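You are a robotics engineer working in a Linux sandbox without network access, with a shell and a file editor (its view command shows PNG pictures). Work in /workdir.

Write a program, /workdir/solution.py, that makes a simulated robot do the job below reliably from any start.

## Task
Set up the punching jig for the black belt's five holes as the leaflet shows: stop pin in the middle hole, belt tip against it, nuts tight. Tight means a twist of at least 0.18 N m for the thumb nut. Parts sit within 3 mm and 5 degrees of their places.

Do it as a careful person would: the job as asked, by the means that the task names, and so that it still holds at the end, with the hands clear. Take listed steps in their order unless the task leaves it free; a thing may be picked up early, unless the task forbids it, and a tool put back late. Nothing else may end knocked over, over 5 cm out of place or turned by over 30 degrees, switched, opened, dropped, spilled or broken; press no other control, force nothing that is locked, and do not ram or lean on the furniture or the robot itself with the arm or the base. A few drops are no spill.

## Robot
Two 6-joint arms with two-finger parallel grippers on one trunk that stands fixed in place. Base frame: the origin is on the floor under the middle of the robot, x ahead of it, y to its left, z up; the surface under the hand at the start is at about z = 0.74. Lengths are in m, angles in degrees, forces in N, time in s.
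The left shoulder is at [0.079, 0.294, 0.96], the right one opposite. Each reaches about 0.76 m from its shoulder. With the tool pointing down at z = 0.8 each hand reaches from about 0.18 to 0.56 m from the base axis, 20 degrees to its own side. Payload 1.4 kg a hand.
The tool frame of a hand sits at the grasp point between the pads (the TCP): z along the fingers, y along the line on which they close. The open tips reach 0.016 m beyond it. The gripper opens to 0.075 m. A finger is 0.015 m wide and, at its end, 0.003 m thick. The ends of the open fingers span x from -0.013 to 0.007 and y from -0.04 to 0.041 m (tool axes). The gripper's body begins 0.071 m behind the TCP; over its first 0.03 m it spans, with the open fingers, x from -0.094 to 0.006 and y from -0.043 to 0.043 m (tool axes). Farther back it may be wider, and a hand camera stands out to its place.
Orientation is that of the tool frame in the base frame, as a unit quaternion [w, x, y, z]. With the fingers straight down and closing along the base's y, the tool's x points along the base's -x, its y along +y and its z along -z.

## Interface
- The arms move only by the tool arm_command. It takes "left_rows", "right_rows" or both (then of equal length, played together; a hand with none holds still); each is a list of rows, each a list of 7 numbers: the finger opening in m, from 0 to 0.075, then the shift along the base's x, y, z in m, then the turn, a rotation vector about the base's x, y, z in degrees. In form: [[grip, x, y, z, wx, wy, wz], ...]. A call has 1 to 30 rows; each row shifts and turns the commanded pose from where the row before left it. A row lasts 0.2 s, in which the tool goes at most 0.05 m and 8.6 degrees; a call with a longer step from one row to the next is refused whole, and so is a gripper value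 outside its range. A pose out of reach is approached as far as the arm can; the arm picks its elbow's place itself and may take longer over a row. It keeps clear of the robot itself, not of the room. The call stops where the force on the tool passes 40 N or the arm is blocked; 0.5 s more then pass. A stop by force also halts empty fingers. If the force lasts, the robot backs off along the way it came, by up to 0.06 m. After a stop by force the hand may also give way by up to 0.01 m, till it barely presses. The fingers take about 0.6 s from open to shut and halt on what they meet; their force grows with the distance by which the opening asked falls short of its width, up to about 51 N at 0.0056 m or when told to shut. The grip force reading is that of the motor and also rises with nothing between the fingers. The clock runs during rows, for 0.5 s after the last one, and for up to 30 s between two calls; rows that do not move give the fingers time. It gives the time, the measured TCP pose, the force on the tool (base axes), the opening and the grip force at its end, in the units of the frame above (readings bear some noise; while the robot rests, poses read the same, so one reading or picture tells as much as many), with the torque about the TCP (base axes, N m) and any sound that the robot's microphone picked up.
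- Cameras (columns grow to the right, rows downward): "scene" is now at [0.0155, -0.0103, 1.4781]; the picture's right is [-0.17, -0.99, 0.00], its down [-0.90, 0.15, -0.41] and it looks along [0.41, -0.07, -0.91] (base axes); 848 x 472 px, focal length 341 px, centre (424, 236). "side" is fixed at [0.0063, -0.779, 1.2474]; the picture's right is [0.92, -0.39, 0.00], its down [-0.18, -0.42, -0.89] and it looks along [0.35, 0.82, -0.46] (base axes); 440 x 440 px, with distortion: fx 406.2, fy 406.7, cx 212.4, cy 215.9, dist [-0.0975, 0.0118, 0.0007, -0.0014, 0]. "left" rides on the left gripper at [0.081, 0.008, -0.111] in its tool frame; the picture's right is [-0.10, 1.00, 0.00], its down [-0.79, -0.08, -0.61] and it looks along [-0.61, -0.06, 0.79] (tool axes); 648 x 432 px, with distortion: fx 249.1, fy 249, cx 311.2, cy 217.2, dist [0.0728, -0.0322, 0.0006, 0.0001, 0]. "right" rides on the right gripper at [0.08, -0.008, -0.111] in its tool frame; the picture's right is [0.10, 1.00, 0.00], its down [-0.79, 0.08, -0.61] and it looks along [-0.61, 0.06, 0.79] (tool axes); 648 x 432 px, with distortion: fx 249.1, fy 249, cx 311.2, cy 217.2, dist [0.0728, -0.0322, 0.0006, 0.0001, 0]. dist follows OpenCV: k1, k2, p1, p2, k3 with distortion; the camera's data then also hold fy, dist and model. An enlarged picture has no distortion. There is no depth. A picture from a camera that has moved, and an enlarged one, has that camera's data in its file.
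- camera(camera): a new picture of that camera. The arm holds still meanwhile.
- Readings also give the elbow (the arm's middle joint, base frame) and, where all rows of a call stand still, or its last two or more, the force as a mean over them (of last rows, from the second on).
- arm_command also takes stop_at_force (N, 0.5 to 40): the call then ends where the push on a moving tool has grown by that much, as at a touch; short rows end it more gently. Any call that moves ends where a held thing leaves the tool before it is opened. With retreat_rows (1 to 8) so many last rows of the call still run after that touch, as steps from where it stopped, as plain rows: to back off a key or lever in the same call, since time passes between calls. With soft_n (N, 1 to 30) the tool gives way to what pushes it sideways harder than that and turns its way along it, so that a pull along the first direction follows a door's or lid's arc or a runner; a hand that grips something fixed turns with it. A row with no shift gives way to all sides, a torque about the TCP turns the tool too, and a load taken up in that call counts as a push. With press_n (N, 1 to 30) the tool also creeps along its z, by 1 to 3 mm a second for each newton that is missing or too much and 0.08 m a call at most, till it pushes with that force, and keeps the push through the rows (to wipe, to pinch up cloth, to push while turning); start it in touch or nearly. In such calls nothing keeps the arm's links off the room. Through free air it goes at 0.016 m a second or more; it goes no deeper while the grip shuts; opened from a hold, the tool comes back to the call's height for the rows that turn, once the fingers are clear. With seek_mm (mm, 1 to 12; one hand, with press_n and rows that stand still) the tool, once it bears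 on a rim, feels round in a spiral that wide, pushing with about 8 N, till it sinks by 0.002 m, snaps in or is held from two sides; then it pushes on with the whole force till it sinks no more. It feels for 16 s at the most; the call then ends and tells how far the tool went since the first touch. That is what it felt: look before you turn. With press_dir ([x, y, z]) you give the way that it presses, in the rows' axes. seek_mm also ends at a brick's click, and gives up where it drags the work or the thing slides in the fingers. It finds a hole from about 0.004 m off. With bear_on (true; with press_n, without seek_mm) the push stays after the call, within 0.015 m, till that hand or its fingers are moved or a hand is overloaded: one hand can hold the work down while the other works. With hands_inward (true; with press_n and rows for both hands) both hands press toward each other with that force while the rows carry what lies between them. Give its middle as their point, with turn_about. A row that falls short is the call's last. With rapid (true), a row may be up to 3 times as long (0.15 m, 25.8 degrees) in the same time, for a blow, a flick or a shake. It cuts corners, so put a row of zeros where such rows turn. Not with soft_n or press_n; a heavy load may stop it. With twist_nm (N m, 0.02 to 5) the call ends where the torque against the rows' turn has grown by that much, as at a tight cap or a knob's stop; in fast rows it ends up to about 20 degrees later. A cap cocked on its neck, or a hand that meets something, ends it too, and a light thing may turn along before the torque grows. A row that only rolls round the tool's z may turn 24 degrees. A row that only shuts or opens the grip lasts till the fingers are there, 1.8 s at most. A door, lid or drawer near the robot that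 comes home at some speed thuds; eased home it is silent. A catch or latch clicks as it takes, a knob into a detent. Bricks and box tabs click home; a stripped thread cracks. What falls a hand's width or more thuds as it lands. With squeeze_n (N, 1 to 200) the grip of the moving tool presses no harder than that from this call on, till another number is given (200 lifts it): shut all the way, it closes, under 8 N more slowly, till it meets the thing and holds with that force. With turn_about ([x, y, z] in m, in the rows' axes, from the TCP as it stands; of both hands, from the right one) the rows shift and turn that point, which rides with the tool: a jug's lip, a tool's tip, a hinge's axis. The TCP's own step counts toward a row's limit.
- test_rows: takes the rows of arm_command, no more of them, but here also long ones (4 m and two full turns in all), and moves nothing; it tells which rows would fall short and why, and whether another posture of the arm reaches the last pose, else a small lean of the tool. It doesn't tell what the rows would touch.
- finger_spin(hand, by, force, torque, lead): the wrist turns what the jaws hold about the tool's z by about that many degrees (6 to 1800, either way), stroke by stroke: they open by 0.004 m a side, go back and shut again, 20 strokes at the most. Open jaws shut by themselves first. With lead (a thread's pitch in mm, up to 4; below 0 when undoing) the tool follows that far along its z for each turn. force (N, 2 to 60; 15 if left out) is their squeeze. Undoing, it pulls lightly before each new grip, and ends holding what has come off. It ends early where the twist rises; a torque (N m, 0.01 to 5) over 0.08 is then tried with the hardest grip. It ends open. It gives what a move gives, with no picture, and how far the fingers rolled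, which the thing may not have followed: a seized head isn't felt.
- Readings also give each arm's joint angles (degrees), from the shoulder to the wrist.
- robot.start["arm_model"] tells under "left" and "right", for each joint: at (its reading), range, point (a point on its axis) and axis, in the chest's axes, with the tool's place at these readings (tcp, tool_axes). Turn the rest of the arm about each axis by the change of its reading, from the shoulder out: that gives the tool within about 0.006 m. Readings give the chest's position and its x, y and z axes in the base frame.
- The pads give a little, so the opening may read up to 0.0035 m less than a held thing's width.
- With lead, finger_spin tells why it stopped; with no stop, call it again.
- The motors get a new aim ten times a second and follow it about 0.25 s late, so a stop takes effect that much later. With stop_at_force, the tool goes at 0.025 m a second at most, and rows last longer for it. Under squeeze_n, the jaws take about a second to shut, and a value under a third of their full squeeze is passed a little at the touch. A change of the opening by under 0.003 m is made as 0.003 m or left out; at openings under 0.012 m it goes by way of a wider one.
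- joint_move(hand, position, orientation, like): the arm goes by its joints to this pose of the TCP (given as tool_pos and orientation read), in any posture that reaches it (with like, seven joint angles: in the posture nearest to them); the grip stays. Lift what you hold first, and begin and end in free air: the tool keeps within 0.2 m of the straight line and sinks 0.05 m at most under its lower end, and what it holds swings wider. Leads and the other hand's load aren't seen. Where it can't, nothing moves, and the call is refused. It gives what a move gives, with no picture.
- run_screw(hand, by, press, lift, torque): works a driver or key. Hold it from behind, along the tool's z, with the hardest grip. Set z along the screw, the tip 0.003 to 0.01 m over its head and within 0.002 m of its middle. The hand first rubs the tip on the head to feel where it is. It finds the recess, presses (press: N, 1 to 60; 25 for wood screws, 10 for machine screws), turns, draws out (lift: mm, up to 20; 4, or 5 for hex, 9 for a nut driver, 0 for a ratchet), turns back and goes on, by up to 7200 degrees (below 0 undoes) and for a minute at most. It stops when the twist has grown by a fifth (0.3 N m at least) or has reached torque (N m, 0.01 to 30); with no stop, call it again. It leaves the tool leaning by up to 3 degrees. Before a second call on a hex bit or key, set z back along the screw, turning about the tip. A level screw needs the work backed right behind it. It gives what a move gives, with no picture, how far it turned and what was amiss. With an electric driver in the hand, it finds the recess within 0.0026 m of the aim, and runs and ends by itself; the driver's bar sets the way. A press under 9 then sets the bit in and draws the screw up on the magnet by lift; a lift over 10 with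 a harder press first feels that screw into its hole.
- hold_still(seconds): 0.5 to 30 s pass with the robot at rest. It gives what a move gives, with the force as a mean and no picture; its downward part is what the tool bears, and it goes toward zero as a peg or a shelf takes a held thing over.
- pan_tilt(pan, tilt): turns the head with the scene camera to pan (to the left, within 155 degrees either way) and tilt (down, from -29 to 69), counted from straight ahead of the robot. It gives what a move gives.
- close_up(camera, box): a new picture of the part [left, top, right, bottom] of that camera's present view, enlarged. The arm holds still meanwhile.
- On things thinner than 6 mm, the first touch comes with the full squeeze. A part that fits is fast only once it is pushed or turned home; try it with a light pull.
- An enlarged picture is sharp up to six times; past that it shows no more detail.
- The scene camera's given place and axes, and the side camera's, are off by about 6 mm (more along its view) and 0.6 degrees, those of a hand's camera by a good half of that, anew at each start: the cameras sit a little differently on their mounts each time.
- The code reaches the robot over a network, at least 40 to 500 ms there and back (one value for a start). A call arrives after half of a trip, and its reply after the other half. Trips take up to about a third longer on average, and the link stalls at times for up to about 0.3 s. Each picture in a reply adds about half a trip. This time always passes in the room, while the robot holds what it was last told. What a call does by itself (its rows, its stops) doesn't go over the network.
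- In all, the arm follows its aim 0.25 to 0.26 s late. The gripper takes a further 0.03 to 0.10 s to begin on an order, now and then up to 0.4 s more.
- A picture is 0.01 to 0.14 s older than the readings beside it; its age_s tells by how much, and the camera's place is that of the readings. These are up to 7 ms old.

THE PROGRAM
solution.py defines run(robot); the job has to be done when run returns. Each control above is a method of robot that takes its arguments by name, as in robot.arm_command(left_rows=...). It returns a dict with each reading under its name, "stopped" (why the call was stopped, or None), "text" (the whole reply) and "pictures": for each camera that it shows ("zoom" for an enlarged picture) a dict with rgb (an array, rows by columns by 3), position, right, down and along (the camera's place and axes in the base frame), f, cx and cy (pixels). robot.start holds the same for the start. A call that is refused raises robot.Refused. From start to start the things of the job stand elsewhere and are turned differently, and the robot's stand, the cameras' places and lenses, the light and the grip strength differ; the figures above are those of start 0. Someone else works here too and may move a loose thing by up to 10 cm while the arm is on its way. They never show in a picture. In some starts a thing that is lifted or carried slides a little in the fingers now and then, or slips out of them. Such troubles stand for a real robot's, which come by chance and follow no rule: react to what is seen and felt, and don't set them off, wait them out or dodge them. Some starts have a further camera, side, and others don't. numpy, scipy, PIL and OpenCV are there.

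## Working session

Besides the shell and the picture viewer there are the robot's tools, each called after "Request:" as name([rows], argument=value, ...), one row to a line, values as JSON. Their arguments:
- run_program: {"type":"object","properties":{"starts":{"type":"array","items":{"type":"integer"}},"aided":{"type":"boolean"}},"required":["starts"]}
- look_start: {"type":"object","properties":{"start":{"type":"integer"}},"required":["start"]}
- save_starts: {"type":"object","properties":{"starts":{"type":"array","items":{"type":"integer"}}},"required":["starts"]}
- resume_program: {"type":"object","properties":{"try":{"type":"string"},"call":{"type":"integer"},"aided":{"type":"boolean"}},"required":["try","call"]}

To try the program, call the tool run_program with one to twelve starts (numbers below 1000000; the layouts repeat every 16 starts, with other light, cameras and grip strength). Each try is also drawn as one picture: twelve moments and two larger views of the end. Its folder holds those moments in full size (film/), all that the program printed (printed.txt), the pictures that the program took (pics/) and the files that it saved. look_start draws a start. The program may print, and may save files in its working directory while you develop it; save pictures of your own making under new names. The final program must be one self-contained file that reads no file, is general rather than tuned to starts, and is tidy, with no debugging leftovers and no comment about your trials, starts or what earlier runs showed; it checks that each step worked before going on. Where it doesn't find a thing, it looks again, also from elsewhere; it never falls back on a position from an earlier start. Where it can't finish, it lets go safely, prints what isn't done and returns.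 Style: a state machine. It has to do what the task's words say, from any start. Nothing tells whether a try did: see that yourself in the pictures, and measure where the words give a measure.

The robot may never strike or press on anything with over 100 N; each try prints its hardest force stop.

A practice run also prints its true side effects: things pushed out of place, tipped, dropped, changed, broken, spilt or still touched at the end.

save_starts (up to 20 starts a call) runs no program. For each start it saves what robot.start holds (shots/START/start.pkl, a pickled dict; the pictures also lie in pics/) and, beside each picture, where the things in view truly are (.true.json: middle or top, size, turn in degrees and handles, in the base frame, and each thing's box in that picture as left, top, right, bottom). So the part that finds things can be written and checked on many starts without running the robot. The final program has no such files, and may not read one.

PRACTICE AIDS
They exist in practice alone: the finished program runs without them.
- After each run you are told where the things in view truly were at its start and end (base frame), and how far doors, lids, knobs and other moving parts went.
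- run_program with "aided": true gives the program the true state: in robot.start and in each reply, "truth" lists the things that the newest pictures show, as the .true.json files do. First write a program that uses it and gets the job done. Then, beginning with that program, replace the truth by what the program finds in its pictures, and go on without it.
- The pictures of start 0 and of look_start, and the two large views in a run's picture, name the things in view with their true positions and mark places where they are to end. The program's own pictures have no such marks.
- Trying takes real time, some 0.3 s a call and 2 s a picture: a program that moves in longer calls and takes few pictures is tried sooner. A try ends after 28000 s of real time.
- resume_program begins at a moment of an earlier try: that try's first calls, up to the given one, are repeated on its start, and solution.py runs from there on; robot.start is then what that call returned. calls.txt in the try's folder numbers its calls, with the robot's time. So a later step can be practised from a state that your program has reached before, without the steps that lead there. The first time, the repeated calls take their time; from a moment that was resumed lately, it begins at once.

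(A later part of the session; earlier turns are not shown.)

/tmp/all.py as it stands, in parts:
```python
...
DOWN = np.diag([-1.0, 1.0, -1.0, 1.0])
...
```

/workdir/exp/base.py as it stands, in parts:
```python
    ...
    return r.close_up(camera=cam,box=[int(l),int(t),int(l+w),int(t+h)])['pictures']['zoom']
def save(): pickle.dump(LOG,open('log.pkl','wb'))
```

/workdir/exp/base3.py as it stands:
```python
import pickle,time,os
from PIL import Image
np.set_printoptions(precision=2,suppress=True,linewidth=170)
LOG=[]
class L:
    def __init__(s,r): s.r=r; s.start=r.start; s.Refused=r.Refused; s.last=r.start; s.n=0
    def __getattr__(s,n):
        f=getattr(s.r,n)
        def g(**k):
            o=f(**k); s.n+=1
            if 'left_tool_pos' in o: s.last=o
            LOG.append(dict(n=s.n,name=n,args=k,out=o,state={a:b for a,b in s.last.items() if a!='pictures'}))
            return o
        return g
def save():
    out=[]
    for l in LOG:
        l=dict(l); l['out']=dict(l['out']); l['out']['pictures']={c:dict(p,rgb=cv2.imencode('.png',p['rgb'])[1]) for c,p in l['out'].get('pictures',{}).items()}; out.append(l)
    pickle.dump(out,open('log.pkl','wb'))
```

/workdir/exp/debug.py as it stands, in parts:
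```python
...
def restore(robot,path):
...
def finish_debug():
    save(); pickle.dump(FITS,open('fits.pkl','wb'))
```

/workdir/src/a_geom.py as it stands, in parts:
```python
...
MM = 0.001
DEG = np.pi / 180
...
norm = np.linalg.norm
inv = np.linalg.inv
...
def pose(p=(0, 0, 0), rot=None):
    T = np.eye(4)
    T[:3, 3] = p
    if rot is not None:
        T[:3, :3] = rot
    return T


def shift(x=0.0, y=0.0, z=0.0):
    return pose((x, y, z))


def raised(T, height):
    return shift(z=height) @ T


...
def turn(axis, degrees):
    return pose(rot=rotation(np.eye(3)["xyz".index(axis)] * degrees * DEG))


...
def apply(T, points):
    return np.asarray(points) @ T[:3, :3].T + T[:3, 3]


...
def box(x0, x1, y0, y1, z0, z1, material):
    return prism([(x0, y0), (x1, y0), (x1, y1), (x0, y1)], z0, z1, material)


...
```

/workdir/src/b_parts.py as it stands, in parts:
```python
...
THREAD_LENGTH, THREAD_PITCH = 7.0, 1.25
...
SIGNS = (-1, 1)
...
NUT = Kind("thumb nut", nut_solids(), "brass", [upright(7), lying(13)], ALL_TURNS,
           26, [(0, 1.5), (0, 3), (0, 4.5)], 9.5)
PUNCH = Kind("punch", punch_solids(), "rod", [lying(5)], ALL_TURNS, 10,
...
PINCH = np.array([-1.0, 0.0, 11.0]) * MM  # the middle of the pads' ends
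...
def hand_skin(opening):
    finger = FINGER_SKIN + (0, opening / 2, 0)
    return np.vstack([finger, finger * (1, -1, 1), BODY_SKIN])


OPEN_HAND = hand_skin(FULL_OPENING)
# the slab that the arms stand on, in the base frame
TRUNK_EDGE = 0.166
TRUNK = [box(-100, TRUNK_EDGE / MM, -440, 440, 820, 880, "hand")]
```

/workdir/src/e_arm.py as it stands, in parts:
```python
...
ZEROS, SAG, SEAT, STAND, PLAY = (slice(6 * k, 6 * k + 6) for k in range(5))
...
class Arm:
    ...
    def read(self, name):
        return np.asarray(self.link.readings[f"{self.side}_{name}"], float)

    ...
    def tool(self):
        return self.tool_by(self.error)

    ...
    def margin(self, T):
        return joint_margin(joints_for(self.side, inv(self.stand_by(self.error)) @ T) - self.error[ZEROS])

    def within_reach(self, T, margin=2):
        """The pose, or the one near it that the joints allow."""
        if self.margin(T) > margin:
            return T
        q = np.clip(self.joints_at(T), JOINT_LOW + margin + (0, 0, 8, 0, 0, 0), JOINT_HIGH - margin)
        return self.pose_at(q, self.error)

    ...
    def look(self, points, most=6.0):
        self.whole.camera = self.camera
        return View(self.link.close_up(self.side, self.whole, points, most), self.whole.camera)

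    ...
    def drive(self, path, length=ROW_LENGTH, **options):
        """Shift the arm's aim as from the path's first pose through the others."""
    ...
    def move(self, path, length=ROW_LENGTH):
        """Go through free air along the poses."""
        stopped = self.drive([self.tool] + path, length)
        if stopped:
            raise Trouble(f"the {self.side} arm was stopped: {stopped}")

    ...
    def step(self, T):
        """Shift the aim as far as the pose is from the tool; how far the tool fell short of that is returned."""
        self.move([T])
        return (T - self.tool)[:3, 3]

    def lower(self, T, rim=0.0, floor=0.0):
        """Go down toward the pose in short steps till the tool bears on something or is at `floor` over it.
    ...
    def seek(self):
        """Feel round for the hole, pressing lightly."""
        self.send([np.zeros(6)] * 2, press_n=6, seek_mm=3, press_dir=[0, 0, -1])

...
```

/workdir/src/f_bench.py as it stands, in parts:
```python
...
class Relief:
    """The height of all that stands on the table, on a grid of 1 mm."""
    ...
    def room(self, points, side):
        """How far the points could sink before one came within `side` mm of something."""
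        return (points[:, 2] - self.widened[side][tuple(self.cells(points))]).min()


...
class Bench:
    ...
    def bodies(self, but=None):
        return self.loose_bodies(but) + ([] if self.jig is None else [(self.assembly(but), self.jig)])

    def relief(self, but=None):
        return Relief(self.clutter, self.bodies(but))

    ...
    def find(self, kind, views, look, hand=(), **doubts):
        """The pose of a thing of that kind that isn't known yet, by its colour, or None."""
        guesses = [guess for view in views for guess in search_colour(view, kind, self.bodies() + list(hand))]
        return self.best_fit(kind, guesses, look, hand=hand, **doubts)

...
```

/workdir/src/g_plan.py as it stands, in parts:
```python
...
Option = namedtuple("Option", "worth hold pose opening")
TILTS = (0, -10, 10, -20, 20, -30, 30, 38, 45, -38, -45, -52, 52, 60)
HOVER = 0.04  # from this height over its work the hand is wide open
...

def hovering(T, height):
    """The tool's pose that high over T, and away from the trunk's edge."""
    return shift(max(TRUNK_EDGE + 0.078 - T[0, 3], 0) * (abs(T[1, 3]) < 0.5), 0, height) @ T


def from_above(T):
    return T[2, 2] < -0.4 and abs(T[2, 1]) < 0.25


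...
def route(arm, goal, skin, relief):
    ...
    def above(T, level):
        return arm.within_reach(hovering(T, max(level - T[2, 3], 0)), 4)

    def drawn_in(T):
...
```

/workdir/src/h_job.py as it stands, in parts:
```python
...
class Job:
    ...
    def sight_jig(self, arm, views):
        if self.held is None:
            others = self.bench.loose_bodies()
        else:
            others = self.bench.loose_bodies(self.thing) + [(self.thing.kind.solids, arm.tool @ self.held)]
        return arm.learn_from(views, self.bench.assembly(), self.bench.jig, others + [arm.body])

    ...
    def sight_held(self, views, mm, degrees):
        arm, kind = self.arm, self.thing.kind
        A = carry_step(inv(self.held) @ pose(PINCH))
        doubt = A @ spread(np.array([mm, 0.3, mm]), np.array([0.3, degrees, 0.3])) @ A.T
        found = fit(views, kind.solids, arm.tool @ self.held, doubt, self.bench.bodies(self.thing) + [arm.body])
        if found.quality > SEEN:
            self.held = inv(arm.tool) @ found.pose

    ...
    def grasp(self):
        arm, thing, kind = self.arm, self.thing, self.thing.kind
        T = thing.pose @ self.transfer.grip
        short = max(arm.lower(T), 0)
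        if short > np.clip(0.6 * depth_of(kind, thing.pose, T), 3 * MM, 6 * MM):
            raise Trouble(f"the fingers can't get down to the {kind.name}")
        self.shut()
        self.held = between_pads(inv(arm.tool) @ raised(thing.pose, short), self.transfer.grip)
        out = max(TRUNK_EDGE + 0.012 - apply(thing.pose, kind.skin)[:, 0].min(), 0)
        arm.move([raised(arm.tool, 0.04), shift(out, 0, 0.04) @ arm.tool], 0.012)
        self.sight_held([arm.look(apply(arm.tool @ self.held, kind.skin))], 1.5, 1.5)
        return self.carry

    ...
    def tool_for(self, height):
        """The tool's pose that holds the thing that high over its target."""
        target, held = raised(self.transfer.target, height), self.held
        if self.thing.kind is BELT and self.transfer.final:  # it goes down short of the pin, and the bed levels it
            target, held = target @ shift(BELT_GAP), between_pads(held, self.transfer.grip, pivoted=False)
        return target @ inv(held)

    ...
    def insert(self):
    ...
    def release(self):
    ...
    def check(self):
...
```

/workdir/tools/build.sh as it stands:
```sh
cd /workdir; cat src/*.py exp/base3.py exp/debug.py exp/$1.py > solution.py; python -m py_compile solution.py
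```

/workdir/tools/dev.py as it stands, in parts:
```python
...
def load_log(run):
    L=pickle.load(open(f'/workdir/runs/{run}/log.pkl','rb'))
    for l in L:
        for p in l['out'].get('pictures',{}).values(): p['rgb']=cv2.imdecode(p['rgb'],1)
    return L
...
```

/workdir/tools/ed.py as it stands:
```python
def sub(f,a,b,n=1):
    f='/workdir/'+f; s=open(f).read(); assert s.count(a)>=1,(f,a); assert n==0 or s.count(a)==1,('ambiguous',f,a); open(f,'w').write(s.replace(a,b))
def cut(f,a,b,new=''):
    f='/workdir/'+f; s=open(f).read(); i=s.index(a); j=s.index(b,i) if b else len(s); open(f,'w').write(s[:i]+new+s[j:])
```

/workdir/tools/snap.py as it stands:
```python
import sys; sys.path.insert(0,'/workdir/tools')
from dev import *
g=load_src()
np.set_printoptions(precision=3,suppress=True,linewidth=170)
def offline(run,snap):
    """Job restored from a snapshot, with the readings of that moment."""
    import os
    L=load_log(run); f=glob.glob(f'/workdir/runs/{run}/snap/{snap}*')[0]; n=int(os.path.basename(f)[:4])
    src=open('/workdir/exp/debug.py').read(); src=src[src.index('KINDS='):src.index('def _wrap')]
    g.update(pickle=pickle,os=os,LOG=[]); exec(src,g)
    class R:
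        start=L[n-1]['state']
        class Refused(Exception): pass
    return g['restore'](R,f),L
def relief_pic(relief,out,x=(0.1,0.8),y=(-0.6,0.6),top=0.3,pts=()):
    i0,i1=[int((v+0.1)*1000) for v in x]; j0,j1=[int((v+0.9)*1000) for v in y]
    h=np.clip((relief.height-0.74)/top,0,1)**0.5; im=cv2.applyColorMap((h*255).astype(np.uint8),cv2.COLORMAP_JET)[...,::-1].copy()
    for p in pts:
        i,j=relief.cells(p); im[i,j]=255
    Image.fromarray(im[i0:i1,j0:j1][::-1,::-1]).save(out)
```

View /tmp/m.png

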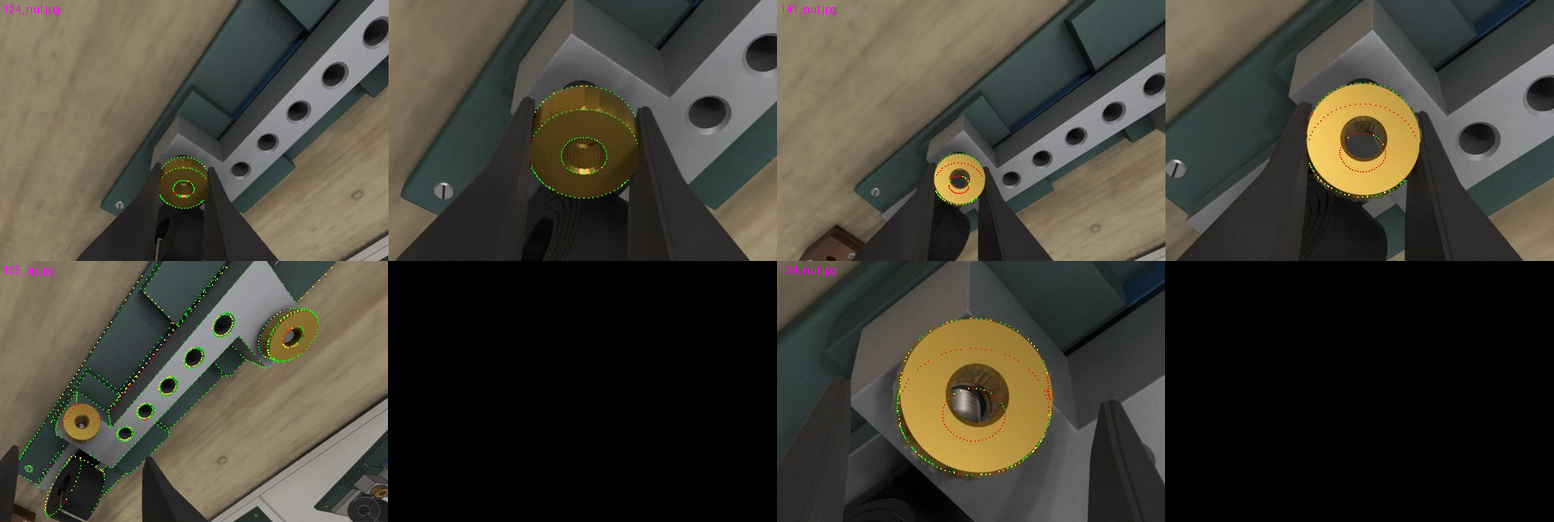

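```bash
cd /workdir && n=$(grep -n "TROUBLE" runs/021_start106/debug.txt | head -1 | cut -d: -f1); sed -n "$((n-22)),$((n+12))p" runs/021_start106/debug.txt | cut -c1-170 | grep -v settle; grep -h "plan right" runs/018_start10/debug.txt runs/021_start110/debug.txt runs/021_start100/debug.txt | grep "open 0.0[34]" | cut -c1-150; python - <<'EOF'
import sys; sys.path.insert(0,'/workdir/tools')
from dev import *
L=load_log('021_start106')
for l in L[435:456]:
    if l['name']=='test_rows': print(l['n'],l['out']['text'][:400])
EOF
```

```text
437   fit 175 S nut q0.31 190 [ 0.53  2.1  -0.47  0.01  0.04  3.35]
437   fit 176 S nut q0.33 175 [-2.5   1.51 -0.59 -0.03  0.04 -0.  ]
437   fit 177 S nut q0.34 189 [-1.83  0.23 -0.3  -0.   -0.   -4.93]
437   fit 178 S nut q0.29 174 [-0.22  1.69 -0.4  -0.   -0.   -1.6 ]
437   fit 179 S nut q0.38 181 [-0.43  3.7  -0.98 -0.04 -0.01 -0.2 ]
437   fit 180 S nut q0.32 180 [-2.44  0.2  -0.42 -0.01  0.   -0.99]
437   fit 181 S nut q0.41 172 [ 0.98 -1.02  0.41 -0.03  0.04  0.  ]
437   fit 182 S nut q0.42 167 [-0.07 -0.14 -0.06 -0.01 -0.   -3.75]
437   fit 183 S nut q0.35 178 [-0.22  4.2  -0.99 -0.   -0.   -0.91]
437   fit 184 S nut q0.30 185 [ 3.59  3.61 -0.69  0.03 -0.02  0.21]
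437   fit 185 S nut q0.39 171 [ 0.    0.61 -0.17 -0.01 -0.04  1.14]
437   guesses thumb nut ['0.59@0.295,-0.746', '0.57@0.293,-0.745', '0.56@0.295,-0.751', '0.55@0.293,-0.744', '0.54@0.295,-0.747'] -> None
437 == plan thumb nut t=761
437 == scout thumb nut t=761
440   guesses thumb nut [] -> None
444   fit 186 H nut q0.75 209 [-0.17 -0.25 -0.76 -0.22  0.08 -0.02]
444   fit 187 H nut q0.24 249 [-0.34  1.01 -0.05 -0.01 -0.01 -3.63]
444   fit 188 H nut q0.38 174 [-0.77 -0.34  0.22 -0.03 -0.03  5.21]
444   guesses thumb nut ['0.79@0.186,-0.240', '0.70@0.189,-0.244', '0.68@0.186,-0.240', '0.66@0.187,-0.240'] -> [ 0.19 -0.24  0.75]
444 == plan thumb nut t=775
444    TROUBLE no way was found to take the thumb nut to its place
444 == recover thumb nut t=775
447 == survey thumb nut t=782
453   fit 190 S nut q0.93 51 [ 2.71  2.07  0.01 -0.02  0.01 -0.  ]
453   guesses thumb nut ['0.70@0.186,-0.240', '0.70@0.364,-0.184'] -> [ 0.19 -0.24  0.75]
453 == plan thumb nut t=788
454    plan right tilt -30 pinch [0. 0. 3.] open 0.033 final True [ -7.  32. 141.  32.  18. -34.] [ 39.  45.  94.  61. -23.  48.]
454 == plan thumb nut t=788
454    TROUBLE no way was found to take the thumb nut to its place
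454 == recover thumb nut t=788
454 == survey thumb nut t=788
458   fit 192 S nut q0.93 52 [ 0.05 -0.04  0.01 -0.01  0.   -0.  ]
138    plan right tilt -0 pinch [0. 0. 3.] open 0.03 final True [-13.  34. 112.  34.  -0.  73.] [ 35.  50.  79.  51.  -0. -95.]
196    plan right tilt 10 pinch [97.5  0.  10. ] open 0.039 final True [-12.  56.  64.  52.  -6. -36.] [ 12.  28. 109.  41.  10.  78.]
272    plan right tilt -0 pinch [ 0.  0. -3.] open 0.038 final True [ 54.  35. 112.  33.  -0.  26.] [33. 42. 92. 45. -0. 57.]
335    plan right tilt -0 pinch [0.  0.  1.5] open 0.04 final True [-19.  36. 111.  33.  -0.  94.] [  27.   45.   82.   54.   -0. -102.]
523    plan right tilt -30 pinch [0. 0. 3.] open 0.04 final True [ 14.  39. 125.  45.   7. -12.] [ 38.  47.  89.  63. -23.  48.]
547    plan right tilt -30 pinch [0. 0. 3.] open 0.04 final True [ 21.  40. 123.  47.   3.  -5.] [ 38.  47.  89.  63. -23.  48.]
122    plan right tilt -0 pinch [0. 0. 3.] open 0.03 final True [ 27.  16. 142.  22.  -0. -87.] [ 44.  66.  48.  66.  -0. -89.]
175    plan right tilt -0 pinch [97.5  0.  18. ] open 0.039 final True [ 54.  21. 124.  35.  -0.  53.] [30. 34. 98. 48. -0. 60.]
176    plan right tilt 10 pinch [97.5  0.  10. ] open 0.039 final True [ 49.  17. 131.  26.   8.  57.] [ 26.  30. 105.  40.   9.  64.]
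178    plan right tilt 20 pinch [97.5  0.  10. ] open 0.039 final True [ 43.  14. 136.  21.  18.  62.] [ 21.  28. 110.  35.  19.  68.]
303    plan right tilt -0 pinch [0.  0.  1.5] open 0.04 final True [  7.  23. 134.  23.  -0.  -7.] [ 37.  57.  59.  64.  -0. -97.]
474    plan right tilt -30 pinch [0. 0. 3.] open 0.04 final True [  5.  37. 130.  43.   2.  -4.] [ 50.  52.  79.  67. -24.  51.]
135    plan right tilt 90 pinch [0. 0. 3.] open 0.03 final False [ 35.  27. 127.  26.  -0.  26.] [ 30.  26. 130.  24.   0.  60.]
236    plan right tilt -0 pinch [97.5  0.  10. ] open 0.039 final True [ 52.  26. 118.  35.  -0.  31.] [31. 38. 94. 49. -0. 59.]
357    plan right tilt -0 pinch [0.  0.  1.5] open 0.04 final True [ -0.  34. 115.  31.  -0.  60.] [ 37.  62.  49.  69.  -0. -97.]
506    plan right tilt -30 pinch [0. 0. 3.] open 0.04 final True [ 31.  41. 120.  45.  15. -27.] [ 53.  48.  86.  58. -27.  64.]
454 right hand would fall short: row 6, 7 (row 6: the arm would meet the robot's body; short by 0.047 m and 0.0 degrees; no clear posture reaches the last pose from here; it does with the tool turned by [-9.0, 9.0, 8.0] degrees about the base axes)
```

```bash
cd /workdir && cat > /tmp/g.py <<'EOF'
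import sys; sys.path.insert(0,'/workdir/tools')
from snap import *
j,L=offline('021_start106','0453_plan'); globals().update({k:v for k,v in g.items() if k not in('L',)})
t=j.bench.things[5]; print(t.pose[:3,3]); rel=j.bench.relief(t); arm=j.arms[1]; print(arm.error[ZEROS],arm.error[STAND])
bare=Relief(j.bench.clutter,[b for b in j.bench.bodies(t) if b[0] is not TRUNK])
def trunk_gap(P): return np.hypot(np.maximum(P[:,0]-0.166,0),np.maximum(np.maximum(P[:,2]-0.88,0.82-P[:,2]),0)).min()
sk=hand_skin(0.033)
for tilt in (-20,-30,-35,-40):
  for lean in (0,-15,15,-25,25):
    out=[]
    for yaw in range(0,360,15):
        T=pose(t.pose[:3,3])@turn('z',yaw)@pose((0,0,0.003))@turn('x',lean)@DOWN@turn('y',-tilt)@pose(-PINCH)
        m=min(arm.margin(T),arm.margin(raised(T,.04)))
        if m<3: continue
        P=apply(T,sk); d=min(trunk_gap(P+(0,0,h)) for h in (0,.01,.02,.03))
        if d>0.002: out.append('%d:m%.0f,t%.0f,g%.0f,h%.0f'%(yaw,m,1e3*bare.room(P,1),1e3*d,1e3*rel.room(apply(hovering(T,.04),OPEN_HAND),6)))
    print(tilt,lean,*out)
EOF
python /tmp/g.py
```

```text
[ 0.189 -0.238  0.747]
[ 0.243 -0.801  0.289 -3.11   0.994 -1.548] [-11.084 -10.295   2.963  -0.026  -0.021   0.088]
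-20 0
-20 -15 300:m20,t-2,g6,h33 315:m25,t-2,g3,h33
-20 15 45:m31,t-2,g3,h5 60:m31,t-2,g6,h4
-20 -25 285:m23,t-4,g13,h27 300:m28,t-4,g15,h27 315:m30,t-4,g8,h27
-20 25 45:m30,t-4,g8,h-7 60:m29,t-4,g15,h-7 75:m28,t-4,g13,h27
-30 0 0:m31,t3,g8,h-7 15:m30,t3,g5,h-1 345:m32,t3,g5,h-0
-30 -15 300:m24,t-2,g11,h32 315:m30,t-2,g17,h26 330:m30,t-2,g14,h-10 345:m28,t-2,g7,h-10
-30 15 15:m30,t-2,g7,h-13 30:m28,t-2,g14,h-8 45:m27,t-2,g17,h-15 60:m27,t-2,g11,h-15
-30 -25 285:m25,t-5,g14,h26 300:m30,t-5,g17,h26 315:m26,t-5,g20,h17 330:m24,t-5,g17,h-18 345:m22,t-5,g4,h-18
-30 25 15:m28,t-5,g3,h-21 30:m25,t-5,g17,h-18 45:m23,t-5,g20,h-26 60:m22,t-5,g17,h-26 75:m23,t-5,g14,h26
-35 0 0:m27,t2,g16,h-12 15:m25,t2,g13,h-13 30:m25,t2,g8,h-23 45:m26,t2,g5,h-12 315:m25,t2,g5,h32 330:m31,t2,g8,h-23 345:m30,t2,g13,h-12
-35 -15 0:m23,t-7,g8,h-25 285:m19,t-7,g3,h28 300:m26,t-7,g13,h28 315:m31,t-7,g18,h18 330:m27,t-7,g22,h-17 345:m24,t-7,g17,h-24
-35 15 0:m29,t-7,g7,h-4 15:m25,t-7,g17,h-25 30:m23,t-7,g22,h-15 45:m23,t-7,g18,h-25 60:m23,t-7,g13,h-25 75:m25,t-7,g3,h28
-35 -25 285:m25,t-14,g14,h17 300:m29,t-14,g18,h17 315:m24,t-14,g21,h7 330:m21,t-14,g24,h-25 345:m19,t-14,g16,h-32
-35 25 15:m24,t-14,g16,h-34 30:m21,t-14,g24,h-22 45:m19,t-14,g21,h-35 60:m19,t-14,g18,h-23 75:m20,t-14,g14,h17
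-40 0 0:m23,t-6,g24,h-23 15:m21,t-6,g20,h-25 30:m21,t-6,g16,h-14 45:m22,t-6,g10,h-23 315:m29,t-6,g10,h22 330:m30,t-6,g16,h-12 345:m26,t-6,g20,h-24
-40 -15 0:m19,t-17,g15,h-35 15:m19,t-17,g4,h-23 285:m21,t-17,g3,h18 300:m28,t-17,g14,h18 315:m28,t-17,g20,h8 330:m24,t-17,g25,h-23 345:m21,t-17,g27,h-32
-40 15 0:m24,t-17,g15,h-17 15:m21,t-17,g27,h-37 30:m19,t-17,g25,h-22 45:m19,t-17,g20,h-35 60:m19,t-17,g14,h-26 75:m22,t-17,g3,h18 345:m29,t-17,g4,h-13
-40 -25 0:m15,t-23,g10,h-46 285:m26,t-23,g12,h8 300:m27,t-23,g19,h8 315:m22,t-23,g22,h-2 330:m19,t-23,g25,h-28 345:m16,t-23,g28,h-41
-40 25 0:m24,t-23,g10,h-20 15:m19,t-23,g28,h-45 30:m17,t-23,g25,h-33 45:m15,t-23,g22,h-44 60:m15,t-23,g19,h-8 75:m17,t-23,g12,h8
```

```bash
cd /workdir && cat > /tmp/e4.py <<'EOF'
import sys; sys.path.insert(0,'/workdir/tools')
from ed import *
sub('src/b_parts.py','''TRUNK_EDGE = 0.166
TRUNK = [box(-100, TRUNK_EDGE / MM, -440, 440, 820, 880, "hand")]''','''TRUNK = [box(-100, 166, -440, 440, 820, 880, "hand")]
TRUNK_EDGE, TRUNK_SIDE, TRUNK_TOP = TRUNK[0].corners.max(0)''')
cut('src/g_plan.py','def hovering','def from_above','''def off_trunk(points, margin=0.014):
    """The shift ahead that takes the points clear of the trunk."""
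    near = points[(np.abs(points[:, 1]) < TRUNK_SIDE + margin) & (points[:, 2] < TRUNK_TOP + margin)]
    return shift(np.max(TRUNK_EDGE + margin - near[:, 0], initial=0))


def hovering(T, height):
    """The tool's pose that high over T, with room for the fingers to open."""
    T = raised(T, height)
    return off_trunk(apply(T, OPEN_HAND)) @ T


''')
sub('src/g_plan.py','''        return arm.within_reach(hovering(T, max(level - T[2, 3], 0)), 4)
''','''        T = raised(T, max(level - T[2, 3], 0))
        return arm.within_reach(shift(max(0.24 - T[0, 3], 0) * (abs(T[1, 3]) < 0.5)) @ T, 4)
''')
sub('src/h_job.py','''        out = max(TRUNK_EDGE + 0.012 - apply(thing.pose, kind.skin)[:, 0].min(), 0)
        arm.move([raised(arm.tool, 0.04), shift(out, 0, 0.04) @ arm.tool], 0.012)
''','''        lifted = raised(arm.tool, HOVER)
        arm.move([lifted, off_trunk(apply(thing.pose, kind.skin)) @ lifted], 0.012)
''')
sub('src/g_plan.py','TILTS = (0, -10, 10, -20, 20, -30, 30, 38, 45, -38, -45, -52, 52, 60)','TILTS = (0, -10, 10, -20, 20, -30, 30, -35, 38, -43, 45, -52, 52, 60)')
sub('src/b_parts.py','[(0, 1.5), (0, 3), (0, 4.5)], 9.5)','[(0, 1.5), (0, 3), (0, 4.5), (0, 6)], 9.5)')
# lighter debug log: pictures go to disk at once
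sub('exp/base3.py','''            LOG.append(dict(n=s.n,name=n,args=k,out=o,''','''            lo=dict(o,pictures={c:dict(p,rgb=cv2.imencode('.jpg',p['rgb'],[cv2.IMWRITE_JPEG_QUALITY,96])[1]) for c,p in o.get('pictures',{}).items()})
            LOG.append(dict(n=s.n,name=n,args=k,out=lo,''')
cut('exp/base3.py','def save():',None,'''def save(): pickle.dump(LOG,open('log.pkl','wb'))
''')
EOF
python /tmp/e4.py; ls runs/021_start104/snap | grep release | sed -n 5,7p;  ls runs/020_start6/snap | grep release | sed -n 3,5p; ls runs/018_start1/snap | grep release | sed -n 6,8p
cat > exp/seat.tmpl <<'EOF'
def run(robot):
    try:
        j=restore(L(robot),glob.glob('/workdir/runs/RUN/snap/SNAP_release*')[0]); arm=j.arm
        seat=j.tool_for(THREAD_LENGTH*MM)
        def say(s): print(s,((arm.tool-seat)[:3,3]*1e3),'F',arm.read('ft_force'),'t %.1f'%j.link.readings['clock'])
        say('before')
        if VAR==0:
            arm.seek(); print(j.link.readings['text'][:330])
        if VAR==1:
            A=arm.tool; c=raised(seat,A[2,3]-seat[2,3])
            path=[A]+[raised(shift(1.8*MM*np.cos(a),1.8*MM*np.sin(a))@c,-1*MM) for a in np.arange(0,13)*np.pi/4]+[c]
            arm.drive(path)
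        say('after'); print(arm.lower(seat,np.inf,-6*MM)); say('lowered')
        j.release()
        try: j.check(); print('ok')
        except Trouble as e: print(e)
    finally: finish_debug()
import glob
EOF
seat(){ sed "s/RUN/$1/; s/SNAP/$2/; s/VAR/$3/g" exp/seat.tmpl > exp/seat.py; sh tools/build.sh seat; }; declare -f seat > /tmp/seat.sh; seat 021_start104 0499 0
```

```text
0350_release.pkl
0499_release.pkl
0567_release.pkl
0402_release.pkl
0558_release.pkl
0606_release.pkl
0393_release.pkl
0557_release.pkl
0628_release.pkl
```

Request:
resume_program(try="021_start104", call=499)

```text
start 104: the program ran to its end; ended at 917 s after 10 calls; force stops 0; side effects: none; picture: runs/022_start104/film.png
truly, at the start (base frame, m): punching pad middle [0.56, 0.069, 0.745], turned -90.0 degrees; stop pin middle [0.418, -0.22, 0.754], turned 76.0 degrees; pointed belt blank middle [0.269, -0.053, 0.77], turned -112.0 degrees; punch guide middle [0.388, 0.225, 0.754], turned -91.0 degrees; drive punch middle [0.52, -0.233, 0.782], turned -90.0 degrees; drive punch middle [0.52, -0.269, 0.782], turned -90.0 degrees; drive punch middle [0.52, -0.305, 0.782], turned -90.0 degrees; drive punch middle [0.52, -0.341, 0.782], turned -90.0 degrees; drive punch middle [0.52, -0.377, 0.782], turned -90.0 degrees; striking bar middle [0.576, 0.319, 0.749], turned 56.0 degrees; thumb nut middle [0.393, -0.339, 0.747], turned -40.0 degrees; thumb nut middle [0.323, -0.283, 0.747], turned -72.0 degrees; leather washer middle [0.335, 0.433, 0.745], turned -90.0 degrees; leather washer middle [0.41, 0.433, 0.745], turned -90.0 degrees; brass pommel middle [0.485, 0.433, 0.749], turned -90.0 degrees; leather washer middle [0.335, 0.497, 0.745], turned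 -90.0 degrees
truly, at the end (base frame, m): punching pad middle [0.445, -0.02, 0.755], turned -90.0 degrees; stop pin middle [0.445, 0.094, 0.765], turned 2.0 degrees; pointed belt blank middle [0.445, -0.04, 0.79], turned -90.0 degrees; punch guide middle [0.445, -0.021, 0.778], turned -90.0 degrees; drive punch middle [0.52, -0.233, 0.782], turned -90.0 degrees; drive punch middle [0.52, -0.269, 0.782], turned -90.0 degrees; drive punch middle [0.52, -0.305, 0.782], turned -90.0 degrees; drive punch middle [0.52, -0.341, 0.782], turned -90.0 degrees; drive punch middle [0.52, -0.377, 0.782], turned -90.0 degrees; striking bar middle [0.576, 0.319, 0.749], turned 56.0 degrees; thumb nut middle [0.407, -0.074, 0.803], turned -111.0 degrees; thumb nut middle [0.476, 0.04, 0.799], turned 46.0 degrees; leather washer middle [0.335, 0.561, 0.745], turned -90.0 degrees; leather washer middle [0.335, 0.625, 0.745], turned -90.0 degrees; leather washer middle [0.335, 0.497, 0.745], turned -90.0 degrees; punching leaflet middle [0.734, -0.047, 0.873], turned -89.0 degrees
truly, parts that move: brass buckle prong turns from 0 (shut) to 75 (open) degrees: -0 at the start, -0 to -0 on the way, -0 at the end
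before [0.03 1.05 0.36] F [2.3 0.  3. ] t 888.7
clock: 906.1
left_tool_pos: [0.1552, 0.5524, 0.9804]
left_orientation: [-0.014, -0.508, 0.861, -0.012]
left_ft_force: [-0.5, 0.6, -0.2]
left_mean force: [0.05, -0.2, -0.05]
left_torque: [0.04, -0.03, -0.01]
left_grip_width: 0.075
left_gripper_force: 0.1
left_joint angles: [-68.2, 10.9, 0.0, 93.0, 78.3, 89.9, -7.2]
left_elbow: [0
after [-1.46  1.18 -0.16] F [3.9 0.4 7.8] t 906.1
-0.0013717297418355257
lowered [-1.79  1.42 -0.95] F [-0.5 -1.4  8.4] t 910.9
the thumb nut does not sit right
```

```bash
cd /workdir && python - <<'EOF'
import sys; sys.path.insert(0,'/workdir/tools')
from dev import *
L=load_log('022_start104'); t=L[0]['out']['text']; print(t[t.find('head pan'):][:600], L[0]['out']['stopped'])
from ed import *
sub('exp/seat.tmpl',"        say('before')\n","""        def see():
            views=[arm.look(apply(j.transfer.target, [(a * 0.07, b * 0.05, 0) for a in SIGNS for b in SIGNS])),arm.look(apply(arm.tool@j.held,NUT.skin)-(0,0,0.004),4)]
            j.sight_jig(arm,views); j.sight_held(views,1,4); N=arm.tool@j.held
            print('  seen foot off',(apply(N,(0,0,-0.007))-apply(j.transfer.target,(0,0,0)))*1e3,'axis',N[:3,2]/DEG)
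        say('before'); see()
""")
sub('exp/seat.tmpl',"say('after');","say('after'); see();")
sub('exp/seat.tmpl',"; print(j.link.readings['text'][:330])","")
EOF
. /tmp/seat.sh; seat 021_start104 0499 1
```

```text
head pan, tilt: [0.1, 57.0] None
```

Request:
resume_program(try="021_start104", call=499)

```text
start 104: the program ran to its end; ended at 908 s after 15 calls; force stops 0; side effects: pj nut0 on the floor; picture: runs/023_start104/film.png
truly, at the start (base frame, m): punching pad middle [0.56, 0.069, 0.745], turned -90.0 degrees; stop pin middle [0.418, -0.22, 0.754], turned 76.0 degrees; pointed belt blank middle [0.269, -0.053, 0.77], turned -112.0 degrees; punch guide middle [0.388, 0.225, 0.754], turned -91.0 degrees; drive punch middle [0.52, -0.233, 0.782], turned -90.0 degrees; drive punch middle [0.52, -0.269, 0.782], turned -90.0 degrees; drive punch middle [0.52, -0.305, 0.782], turned -90.0 degrees; drive punch middle [0.52, -0.341, 0.782], turned -90.0 degrees; drive punch middle [0.52, -0.377, 0.782], turned -90.0 degrees; striking bar middle [0.576, 0.319, 0.749], turned 56.0 degrees; thumb nut middle [0.393, -0.339, 0.747], turned -40.0 degrees; thumb nut middle [0.323, -0.283, 0.747], turned -72.0 degrees; leather washer middle [0.335, 0.433, 0.745], turned -90.0 degrees; leather washer middle [0.41, 0.433, 0.745], turned -90.0 degrees; brass pommel middle [0.485, 0.433, 0.749], turned -90.0 degrees; leather washer middle [0.335, 0.497, 0.745], turned -90.0 degrees
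truly, at the end (base frame, m): punching pad middle [0.445, -0.02, 0.755], turned -90.0 degrees; stop pin middle [0.445, 0.094, 0.765], turned 2.0 degrees; pointed belt blank middle [0.445, -0.04, 0.79], turned -90.0 degrees; punch guide middle [0.445, -0.021, 0.778], turned -90.0 degrees; drive punch middle [0.52, -0.233, 0.782], turned -90.0 degrees; drive punch middle [0.52, -0.269, 0.782], turned -90.0 degrees; drive punch middle [0.52, -0.305, 0.782], turned -90.0 degrees; drive punch middle [0.52, -0.341, 0.782], turned -90.0 degrees; drive punch middle [0.52, -0.377, 0.782], turned -90.0 degrees; striking bar middle [0.576, 0.319, 0.749], turned 56.0 degrees; thumb nut middle [0.476, 0.04, 0.799], turned 46.0 degrees; leather washer middle [0.335, 0.561, 0.745], turned -90.0 degrees; leather washer middle [0.335, 0.625, 0.745], turned -90.0 degrees; leather washer middle [0.335, 0.497, 0.745], turned -90.0 degrees; punching leaflet middle [0.734, -0.047, 0.873], turned -89.0 degrees; leather washer middle [0.335, 0.433, 0.745], turned -90.0 degrees
before [0.03 1.05 0.36] F [2.3 0.  3. ] t 888.7
  seen foot off [-0.12  1.11  0.45] axis [-0.02 -0.03 57.3 ]
after [-0.2   1.2   0.52] F [-2.7 -1.8  2.4] t 894.4
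  seen foot off [-0.07  1.14  0.4 ] axis [ 0.08 -0.21 57.3 ]
-0.0003185090954662684
lowered [-0.89  1.75  0.27] F [-1.6 -1.9  4.9] t 902.0
the thumb nut does not sit right
```

```bash
cd /workdir && cat > exp/map.tmpl <<'EOF'
import glob
def run(robot):
    try:
        j=restore(L(robot),glob.glob('/workdir/runs/RUN/snap/SNAP_release*')[0]); arm=j.arm
        seat=j.tool_for(THREAD_LENGTH*MM); off=lambda:(arm.tool-seat)[:3,3]*1e3
        for dx,dy in [(0,0),(0,1),(0,-1),(1,0),(-1,0),(0,-2),(2,0),(-2,0),(1,1),(-1,-1),(1,-1),(-1,1),(0,2),(0,0)]:
            S=shift(dx*MM,dy*MM)@seat
            arm.step(raised(arm.tool,6*MM)); f=arm.read('ft_force')[2]; z=off()[2]
            for k in range(8):
                e=(S-arm.tool)[:3,3]*(1,1,0)
                if norm(e)<0.25*MM: break
                arm.step(pose(e*0.8+(0,0,-0.3*MM))@arm.tool)
            tr=[]
            for k in range(12):
                arm.step(raised(arm.tool,-1.2*MM)); tr.append(np.r_[off(),arm.read('ft_force')[2]])
                if k>2 and tr[-3][2]-tr[-1][2]<0.7 and tr[-1][3]>5: break
            print((dx,dy),'up %.1f F%.1f'%(z,f),' '.join('%.1f,%.1f,%.1f/%.0f'%tuple(t) for t in tr[-7:]))
    finally: finish_debug()
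EOF
sed "s/RUN/021_start104/; s/SNAP/0499/" exp/map.tmpl > exp/map.py; sh tools/build.sh map
```

```text
(no output)
```

Request:
resume_program(try="021_start104", call=499)

```text
start 104: the program ran to its end; ended at 1093 s after 170 calls; force stops 0; side effects: pj nut0 is still touched; picture: runs/024_start104/film.png
truly, at the start (base frame, m): punching pad middle [0.56, 0.069, 0.745], turned -90.0 degrees; stop pin middle [0.418, -0.22, 0.754], turned 76.0 degrees; pointed belt blank middle [0.269, -0.053, 0.77], turned -112.0 degrees; punch guide middle [0.388, 0.225, 0.754], turned -91.0 degrees; drive punch middle [0.52, -0.233, 0.782], turned -90.0 degrees; drive punch middle [0.52, -0.269, 0.782], turned -90.0 degrees; drive punch middle [0.52, -0.305, 0.782], turned -90.0 degrees; drive punch middle [0.52, -0.341, 0.782], turned -90.0 degrees; drive punch middle [0.52, -0.377, 0.782], turned -90.0 degrees; striking bar middle [0.576, 0.319, 0.749], turned 56.0 degrees; thumb nut middle [0.393, -0.339, 0.747], turned -40.0 degrees; thumb nut middle [0.323, -0.283, 0.747], turned -72.0 degrees; leather washer middle [0.335, 0.433, 0.745], turned -90.0 degrees; leather washer middle [0.41, 0.433, 0.745], turned -90.0 degrees; brass pommel middle [0.485, 0.433, 0.749], turned -90.0 degrees; leather washer middle [0.335, 0.497, 0.745], turned -90.0 degrees
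truly, at the end (base frame, m): punching pad middle [0.445, -0.02, 0.755], turned -90.0 degrees; stop pin middle [0.445, 0.094, 0.765], turned 2.0 degrees; pointed belt blank middle [0.445, -0.04, 0.79], turned -90.0 degrees; punch guide middle [0.445, -0.021, 0.778], turned -90.0 degrees; drive punch middle [0.52, -0.233, 0.782], turned -90.0 degrees; drive punch middle [0.52, -0.269, 0.782], turned -90.0 degrees; drive punch middle [0.52, -0.305, 0.782], turned -90.0 degrees; drive punch middle [0.52, -0.341, 0.782], turned -90.0 degrees; striking bar middle [0.576, 0.319, 0.749], turned 56.0 degrees; thumb nut middle [0.414, -0.08, 0.806], turned -103.0 degrees; thumb nut middle [0.476, 0.04, 0.799], turned 46.0 degrees; leather washer middle [0.335, 0.561, 0.745], turned -90.0 degrees; leather washer middle [0.335, 0.625, 0.745], turned -90.0 degrees; leather washer middle [0.335, 0.497, 0.745], turned -90.0 degrees; punching leaflet middle [0.734, -0.047, 0.873], turned -89.0 degrees; leather washer middle [0.335, 0.433, 0.745], turned -90.0 degrees
(0, 0) up 3.0 F-1.0 0.1,0.1,1.6/0 0.1,0.0,0.4/2 0.1,-0.2,0.2/3 -0.3,0.3,-0.0/6
(0, 1) up 2.2 F-2.0 0.1,1.2,1.8/0 0.3,0.9,0.4/2 0.3,0.9,0.4/2 0.0,1.3,0.2/4 0.1,1.1,-0.1/8
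(0, -1) up 2.0 F-1.4 0.2,-1.2,1.7/0 0.4,-1.2,1.3/0 1.1,-1.9,-0.9/2 1.0,-1.5,-1.3/4 1.1,-1.6,-1.6/5 0.7,-1.2,-1.8/8
(1, 0) up -0.7 F-0.2 0.8,-0.3,-1.3/2 0.8,-0.3,-1.5/4 0.7,-0.1,-1.9/8 0.7,-0.1,-1.9/8
(-1, 0) up -0.7 F-1.1 -0.6,0.2,-1.2/4 -0.6,0.0,-1.6/9 -0.7,0.1,-1.9/11 -0.7,0.1,-2.0/10
(0, -2) up -0.6 F0.3 0.5,-2.0,-1.7/7 0.0,-1.6,-2.2/8 -0.1,-1.3,-2.5/9 0.0,-1.6,-2.5/11
(2, 0) up -1.1 F1.0 1.2,-0.3,-1.8/7 1.3,-0.3,-2.0/9 1.2,-0.2,-2.3/12 0.8,-0.1,-2.6/13
(-2, 0) up -1.6 F2.1 -1.3,0.3,-2.3/10 -1.3,0.6,-2.4/10 -1.0,0.7,-2.5/12 -0.9,0.4,-2.8/14
(1, 1) up -1.6 F6.3 -0.5,0.8,-2.6/12 -0.5,0.6,-2.9/14 -0.5,0.7,-3.2/16 -0.5,0.7,-3.5/16
(-1, -1) up -2.2 F6.6 -0.6,-0.6,-2.9/13 -0.6,-0.7,-3.0/15 -0.8,-0.5,-3.2/16 -0.9,-0.5,-3.5/17
(1, -1) up -2.0 F8.2 0.2,-0.7,-3.3/13 0.4,-1.0,-3.3/14 0.2,-0.8,-3.8/16 -0.0,-0.7,-4.0/20
(-1, 1) up -2.8 F9.2 -1.0,0.7,-3.4/16 -1.1,0.9,-3.8/19 -1.0,0.8,-4.1/20 -1.2,0.7,-4.2/24
(0, 2) up -3.1 F14.0 -0.6,1.6,-3.6/18 -0.6,1.0,-4.0/18 -0.8,1.0,-4.2/22 -0.8,1.1,-4.5/23
(0, 0) up -3.4 F14.6 -0.0,-0.1,-4.1/18 -0.2,0.2,-4.4/20 -0.3,0.2,-4.6/22 -0.2,0.0,-4.9/24
```

```bash
cd /workdir && cat > exp/map.tmpl <<'EOF'
import glob
def run(robot):
    try:
        j=restore(L(robot),glob.glob('/workdir/runs/RUN/snap/SNAP_release*')[0]); arm=j.arm
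        seat=j.tool_for(THREAD_LENGTH*MM); off=lambda:(arm.tool-seat)[:3,3]*1e3
        print('tool x',seat[:3,0],'held',apply(j.held,(0,0,0))*1e3)
        def see():
            views=[arm.look(apply(j.transfer.target, [(a * 0.07, b * 0.05, 0) for a in SIGNS for b in SIGNS])),arm.look(apply(arm.tool@j.held,NUT.skin)-(0,0,0.004),4)]
            e,c,h=arm.error.copy(),arm.cov.copy(),j.held
            j.sight_jig(arm,views); j.sight_held(views,5,4); N=arm.tool@j.held
            print('  seen foot off',(apply(N,(0,0,-0.007))-apply(j.transfer.target,(0,0,0)))*1e3,'axis',N[:2,2]/DEG,'read',off())
            arm.error,arm.cov,j.held=e,c,h
        def pull(n=3):
            tr=[]
            for k in range(n): arm.step(raised(arm.tool,2*MM)); tr.append('%.1f/%.0f'%(off()[2],arm.read('ft_force')[2]))
            print('  pull',*tr)
        pull()
        for dx,dy,tw in [(0.7,-1.2,0),(0.7,-1.2,-15),(0.7,-1.2,-15)]:
            S=shift(dx*MM,dy*MM)@seat
            for k in range(8):
                e=(S-arm.tool)[:3,3]*(1,1,0)
                if norm(e)<0.25*MM or off()[2]<1: break
                arm.step(pose(e*0.8+(0,0,-0.3*MM))@arm.tool)
            h=arm.lower(S,np.inf,-6*MM); print((dx,dy,tw),'h %.1f'%(h*1e3),off(),arm.read('ft_force')); see()
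            if tw:
                axis=pose(j.transfer.target[:3,3]); arm.move([axis@turn('z',tw*k/3)@inv(axis)@arm.tool for k in (1,2,3)]); print('  turned',off(),arm.read('ft_force'),arm.read('torque'))
            pull()
    finally: finish_debug()
EOF
sed "s/RUN/021_start104/; s/SNAP/0499/" exp/map.tmpl > exp/map.py; sh tools/build.sh map
```

```text
(no output)
```

Request:
resume_program(try="021_start104", call=499)

```text
start 104: the program ran to its end; ended at 946 s after 49 calls; force stops 0; side effects: pj nut0 is still touched; picture: runs/025_start104/film.png
truly, at the start (base frame, m): punching pad middle [0.56, 0.069, 0.745], turned -90.0 degrees; stop pin middle [0.418, -0.22, 0.754], turned 76.0 degrees; pointed belt blank middle [0.269, -0.053, 0.77], turned -112.0 degrees; punch guide middle [0.388, 0.225, 0.754], turned -91.0 degrees; drive punch middle [0.52, -0.233, 0.782], turned -90.0 degrees; drive punch middle [0.52, -0.269, 0.782], turned -90.0 degrees; drive punch middle [0.52, -0.305, 0.782], turned -90.0 degrees; drive punch middle [0.52, -0.341, 0.782], turned -90.0 degrees; drive punch middle [0.52, -0.377, 0.782], turned -90.0 degrees; striking bar middle [0.576, 0.319, 0.749], turned 56.0 degrees; thumb nut middle [0.393, -0.339, 0.747], turned -40.0 degrees; thumb nut middle [0.323, -0.283, 0.747], turned -72.0 degrees; leather washer middle [0.335, 0.433, 0.745], turned -90.0 degrees; leather washer middle [0.41, 0.433, 0.745], turned -90.0 degrees; brass pommel middle [0.485, 0.433, 0.749], turned -90.0 degrees; leather washer middle [0.335, 0.497, 0.745], turned -90.0 degrees
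truly, at the end (base frame, m): punching pad middle [0.445, -0.02, 0.755], turned -90.0 degrees; stop pin middle [0.445, 0.094, 0.765], turned 2.0 degrees; pointed belt blank middle [0.445, -0.04, 0.79], turned -90.0 degrees; punch guide middle [0.445, -0.021, 0.778], turned -90.0 degrees; drive punch middle [0.52, -0.233, 0.782], turned -90.0 degrees; drive punch middle [0.52, -0.269, 0.782], turned -90.0 degrees; drive punch middle [0.52, -0.305, 0.782], turned -90.0 degrees; drive punch middle [0.52, -0.341, 0.782], turned -90.0 degrees; drive punch middle [0.52, -0.377, 0.782], turned -90.0 degrees; striking bar middle [0.576, 0.319, 0.749], turned 56.0 degrees; thumb nut middle [0.414, -0.08, 0.806], turned -130.0 degrees; thumb nut middle [0.476, 0.04, 0.799], turned 46.0 degrees; leather washer middle [0.335, 0.561, 0.745], turned -90.0 degrees; leather washer middle [0.335, 0.625, 0.745], turned -90.0 degrees; leather washer middle [0.335, 0.497, 0.745], turned -90.0 degrees; punching leaflet middle [0.734, -0.047, 0.873], turned -89.0 degrees
tool x [-0.5   0.86  0.01] held [-1.36  0.13 11.43]
  pull 0.7/0 1.5/-1 3.2/-1
(0.7, -1.2, 0) h -1.6 [ 1.14 -1.43 -1.03] [0.9 0.7 3. ]
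  seen foot off [ 1.39 -1.66 -1.22] axis [-0.54  0.58] read [ 1.12 -1.35 -0.73]
  pull -0.9/-1 -0.5/-1 1.2/-2
(0.7, -1.2, -15) h -1.8 [ 0.72 -1.5  -1.59] [-3.4 -1.4  3.2]
  seen foot off [ 0.97 -1.69 -1.18] axis [-0.44  0.5 ] read [ 0.75 -1.45 -0.76]
  turned [ 0.3  -0.53 -1.66] [-3.6 -2.4  4.8] [-0.01 -0.02 -0.03]
  pull -0.9/1 -0.3/-5 -0.3/-6
(0.7, -1.2, -15) h -1.2 [ 1.08 -1.17 -0.36] [ 1.4  0.6 -2.8]
  seen foot off [ 0.87 -1.31 -0.62] axis [-0.38 -0.1 ] read [ 1.08 -1.39 -0.67]
  turned [ 1.1  -1.34 -0.77] [-1.6 -1.1 -2.7] [0.06 0.   0.04]
  pull -0.4/-5 0.2/-9 0.9/-13
```

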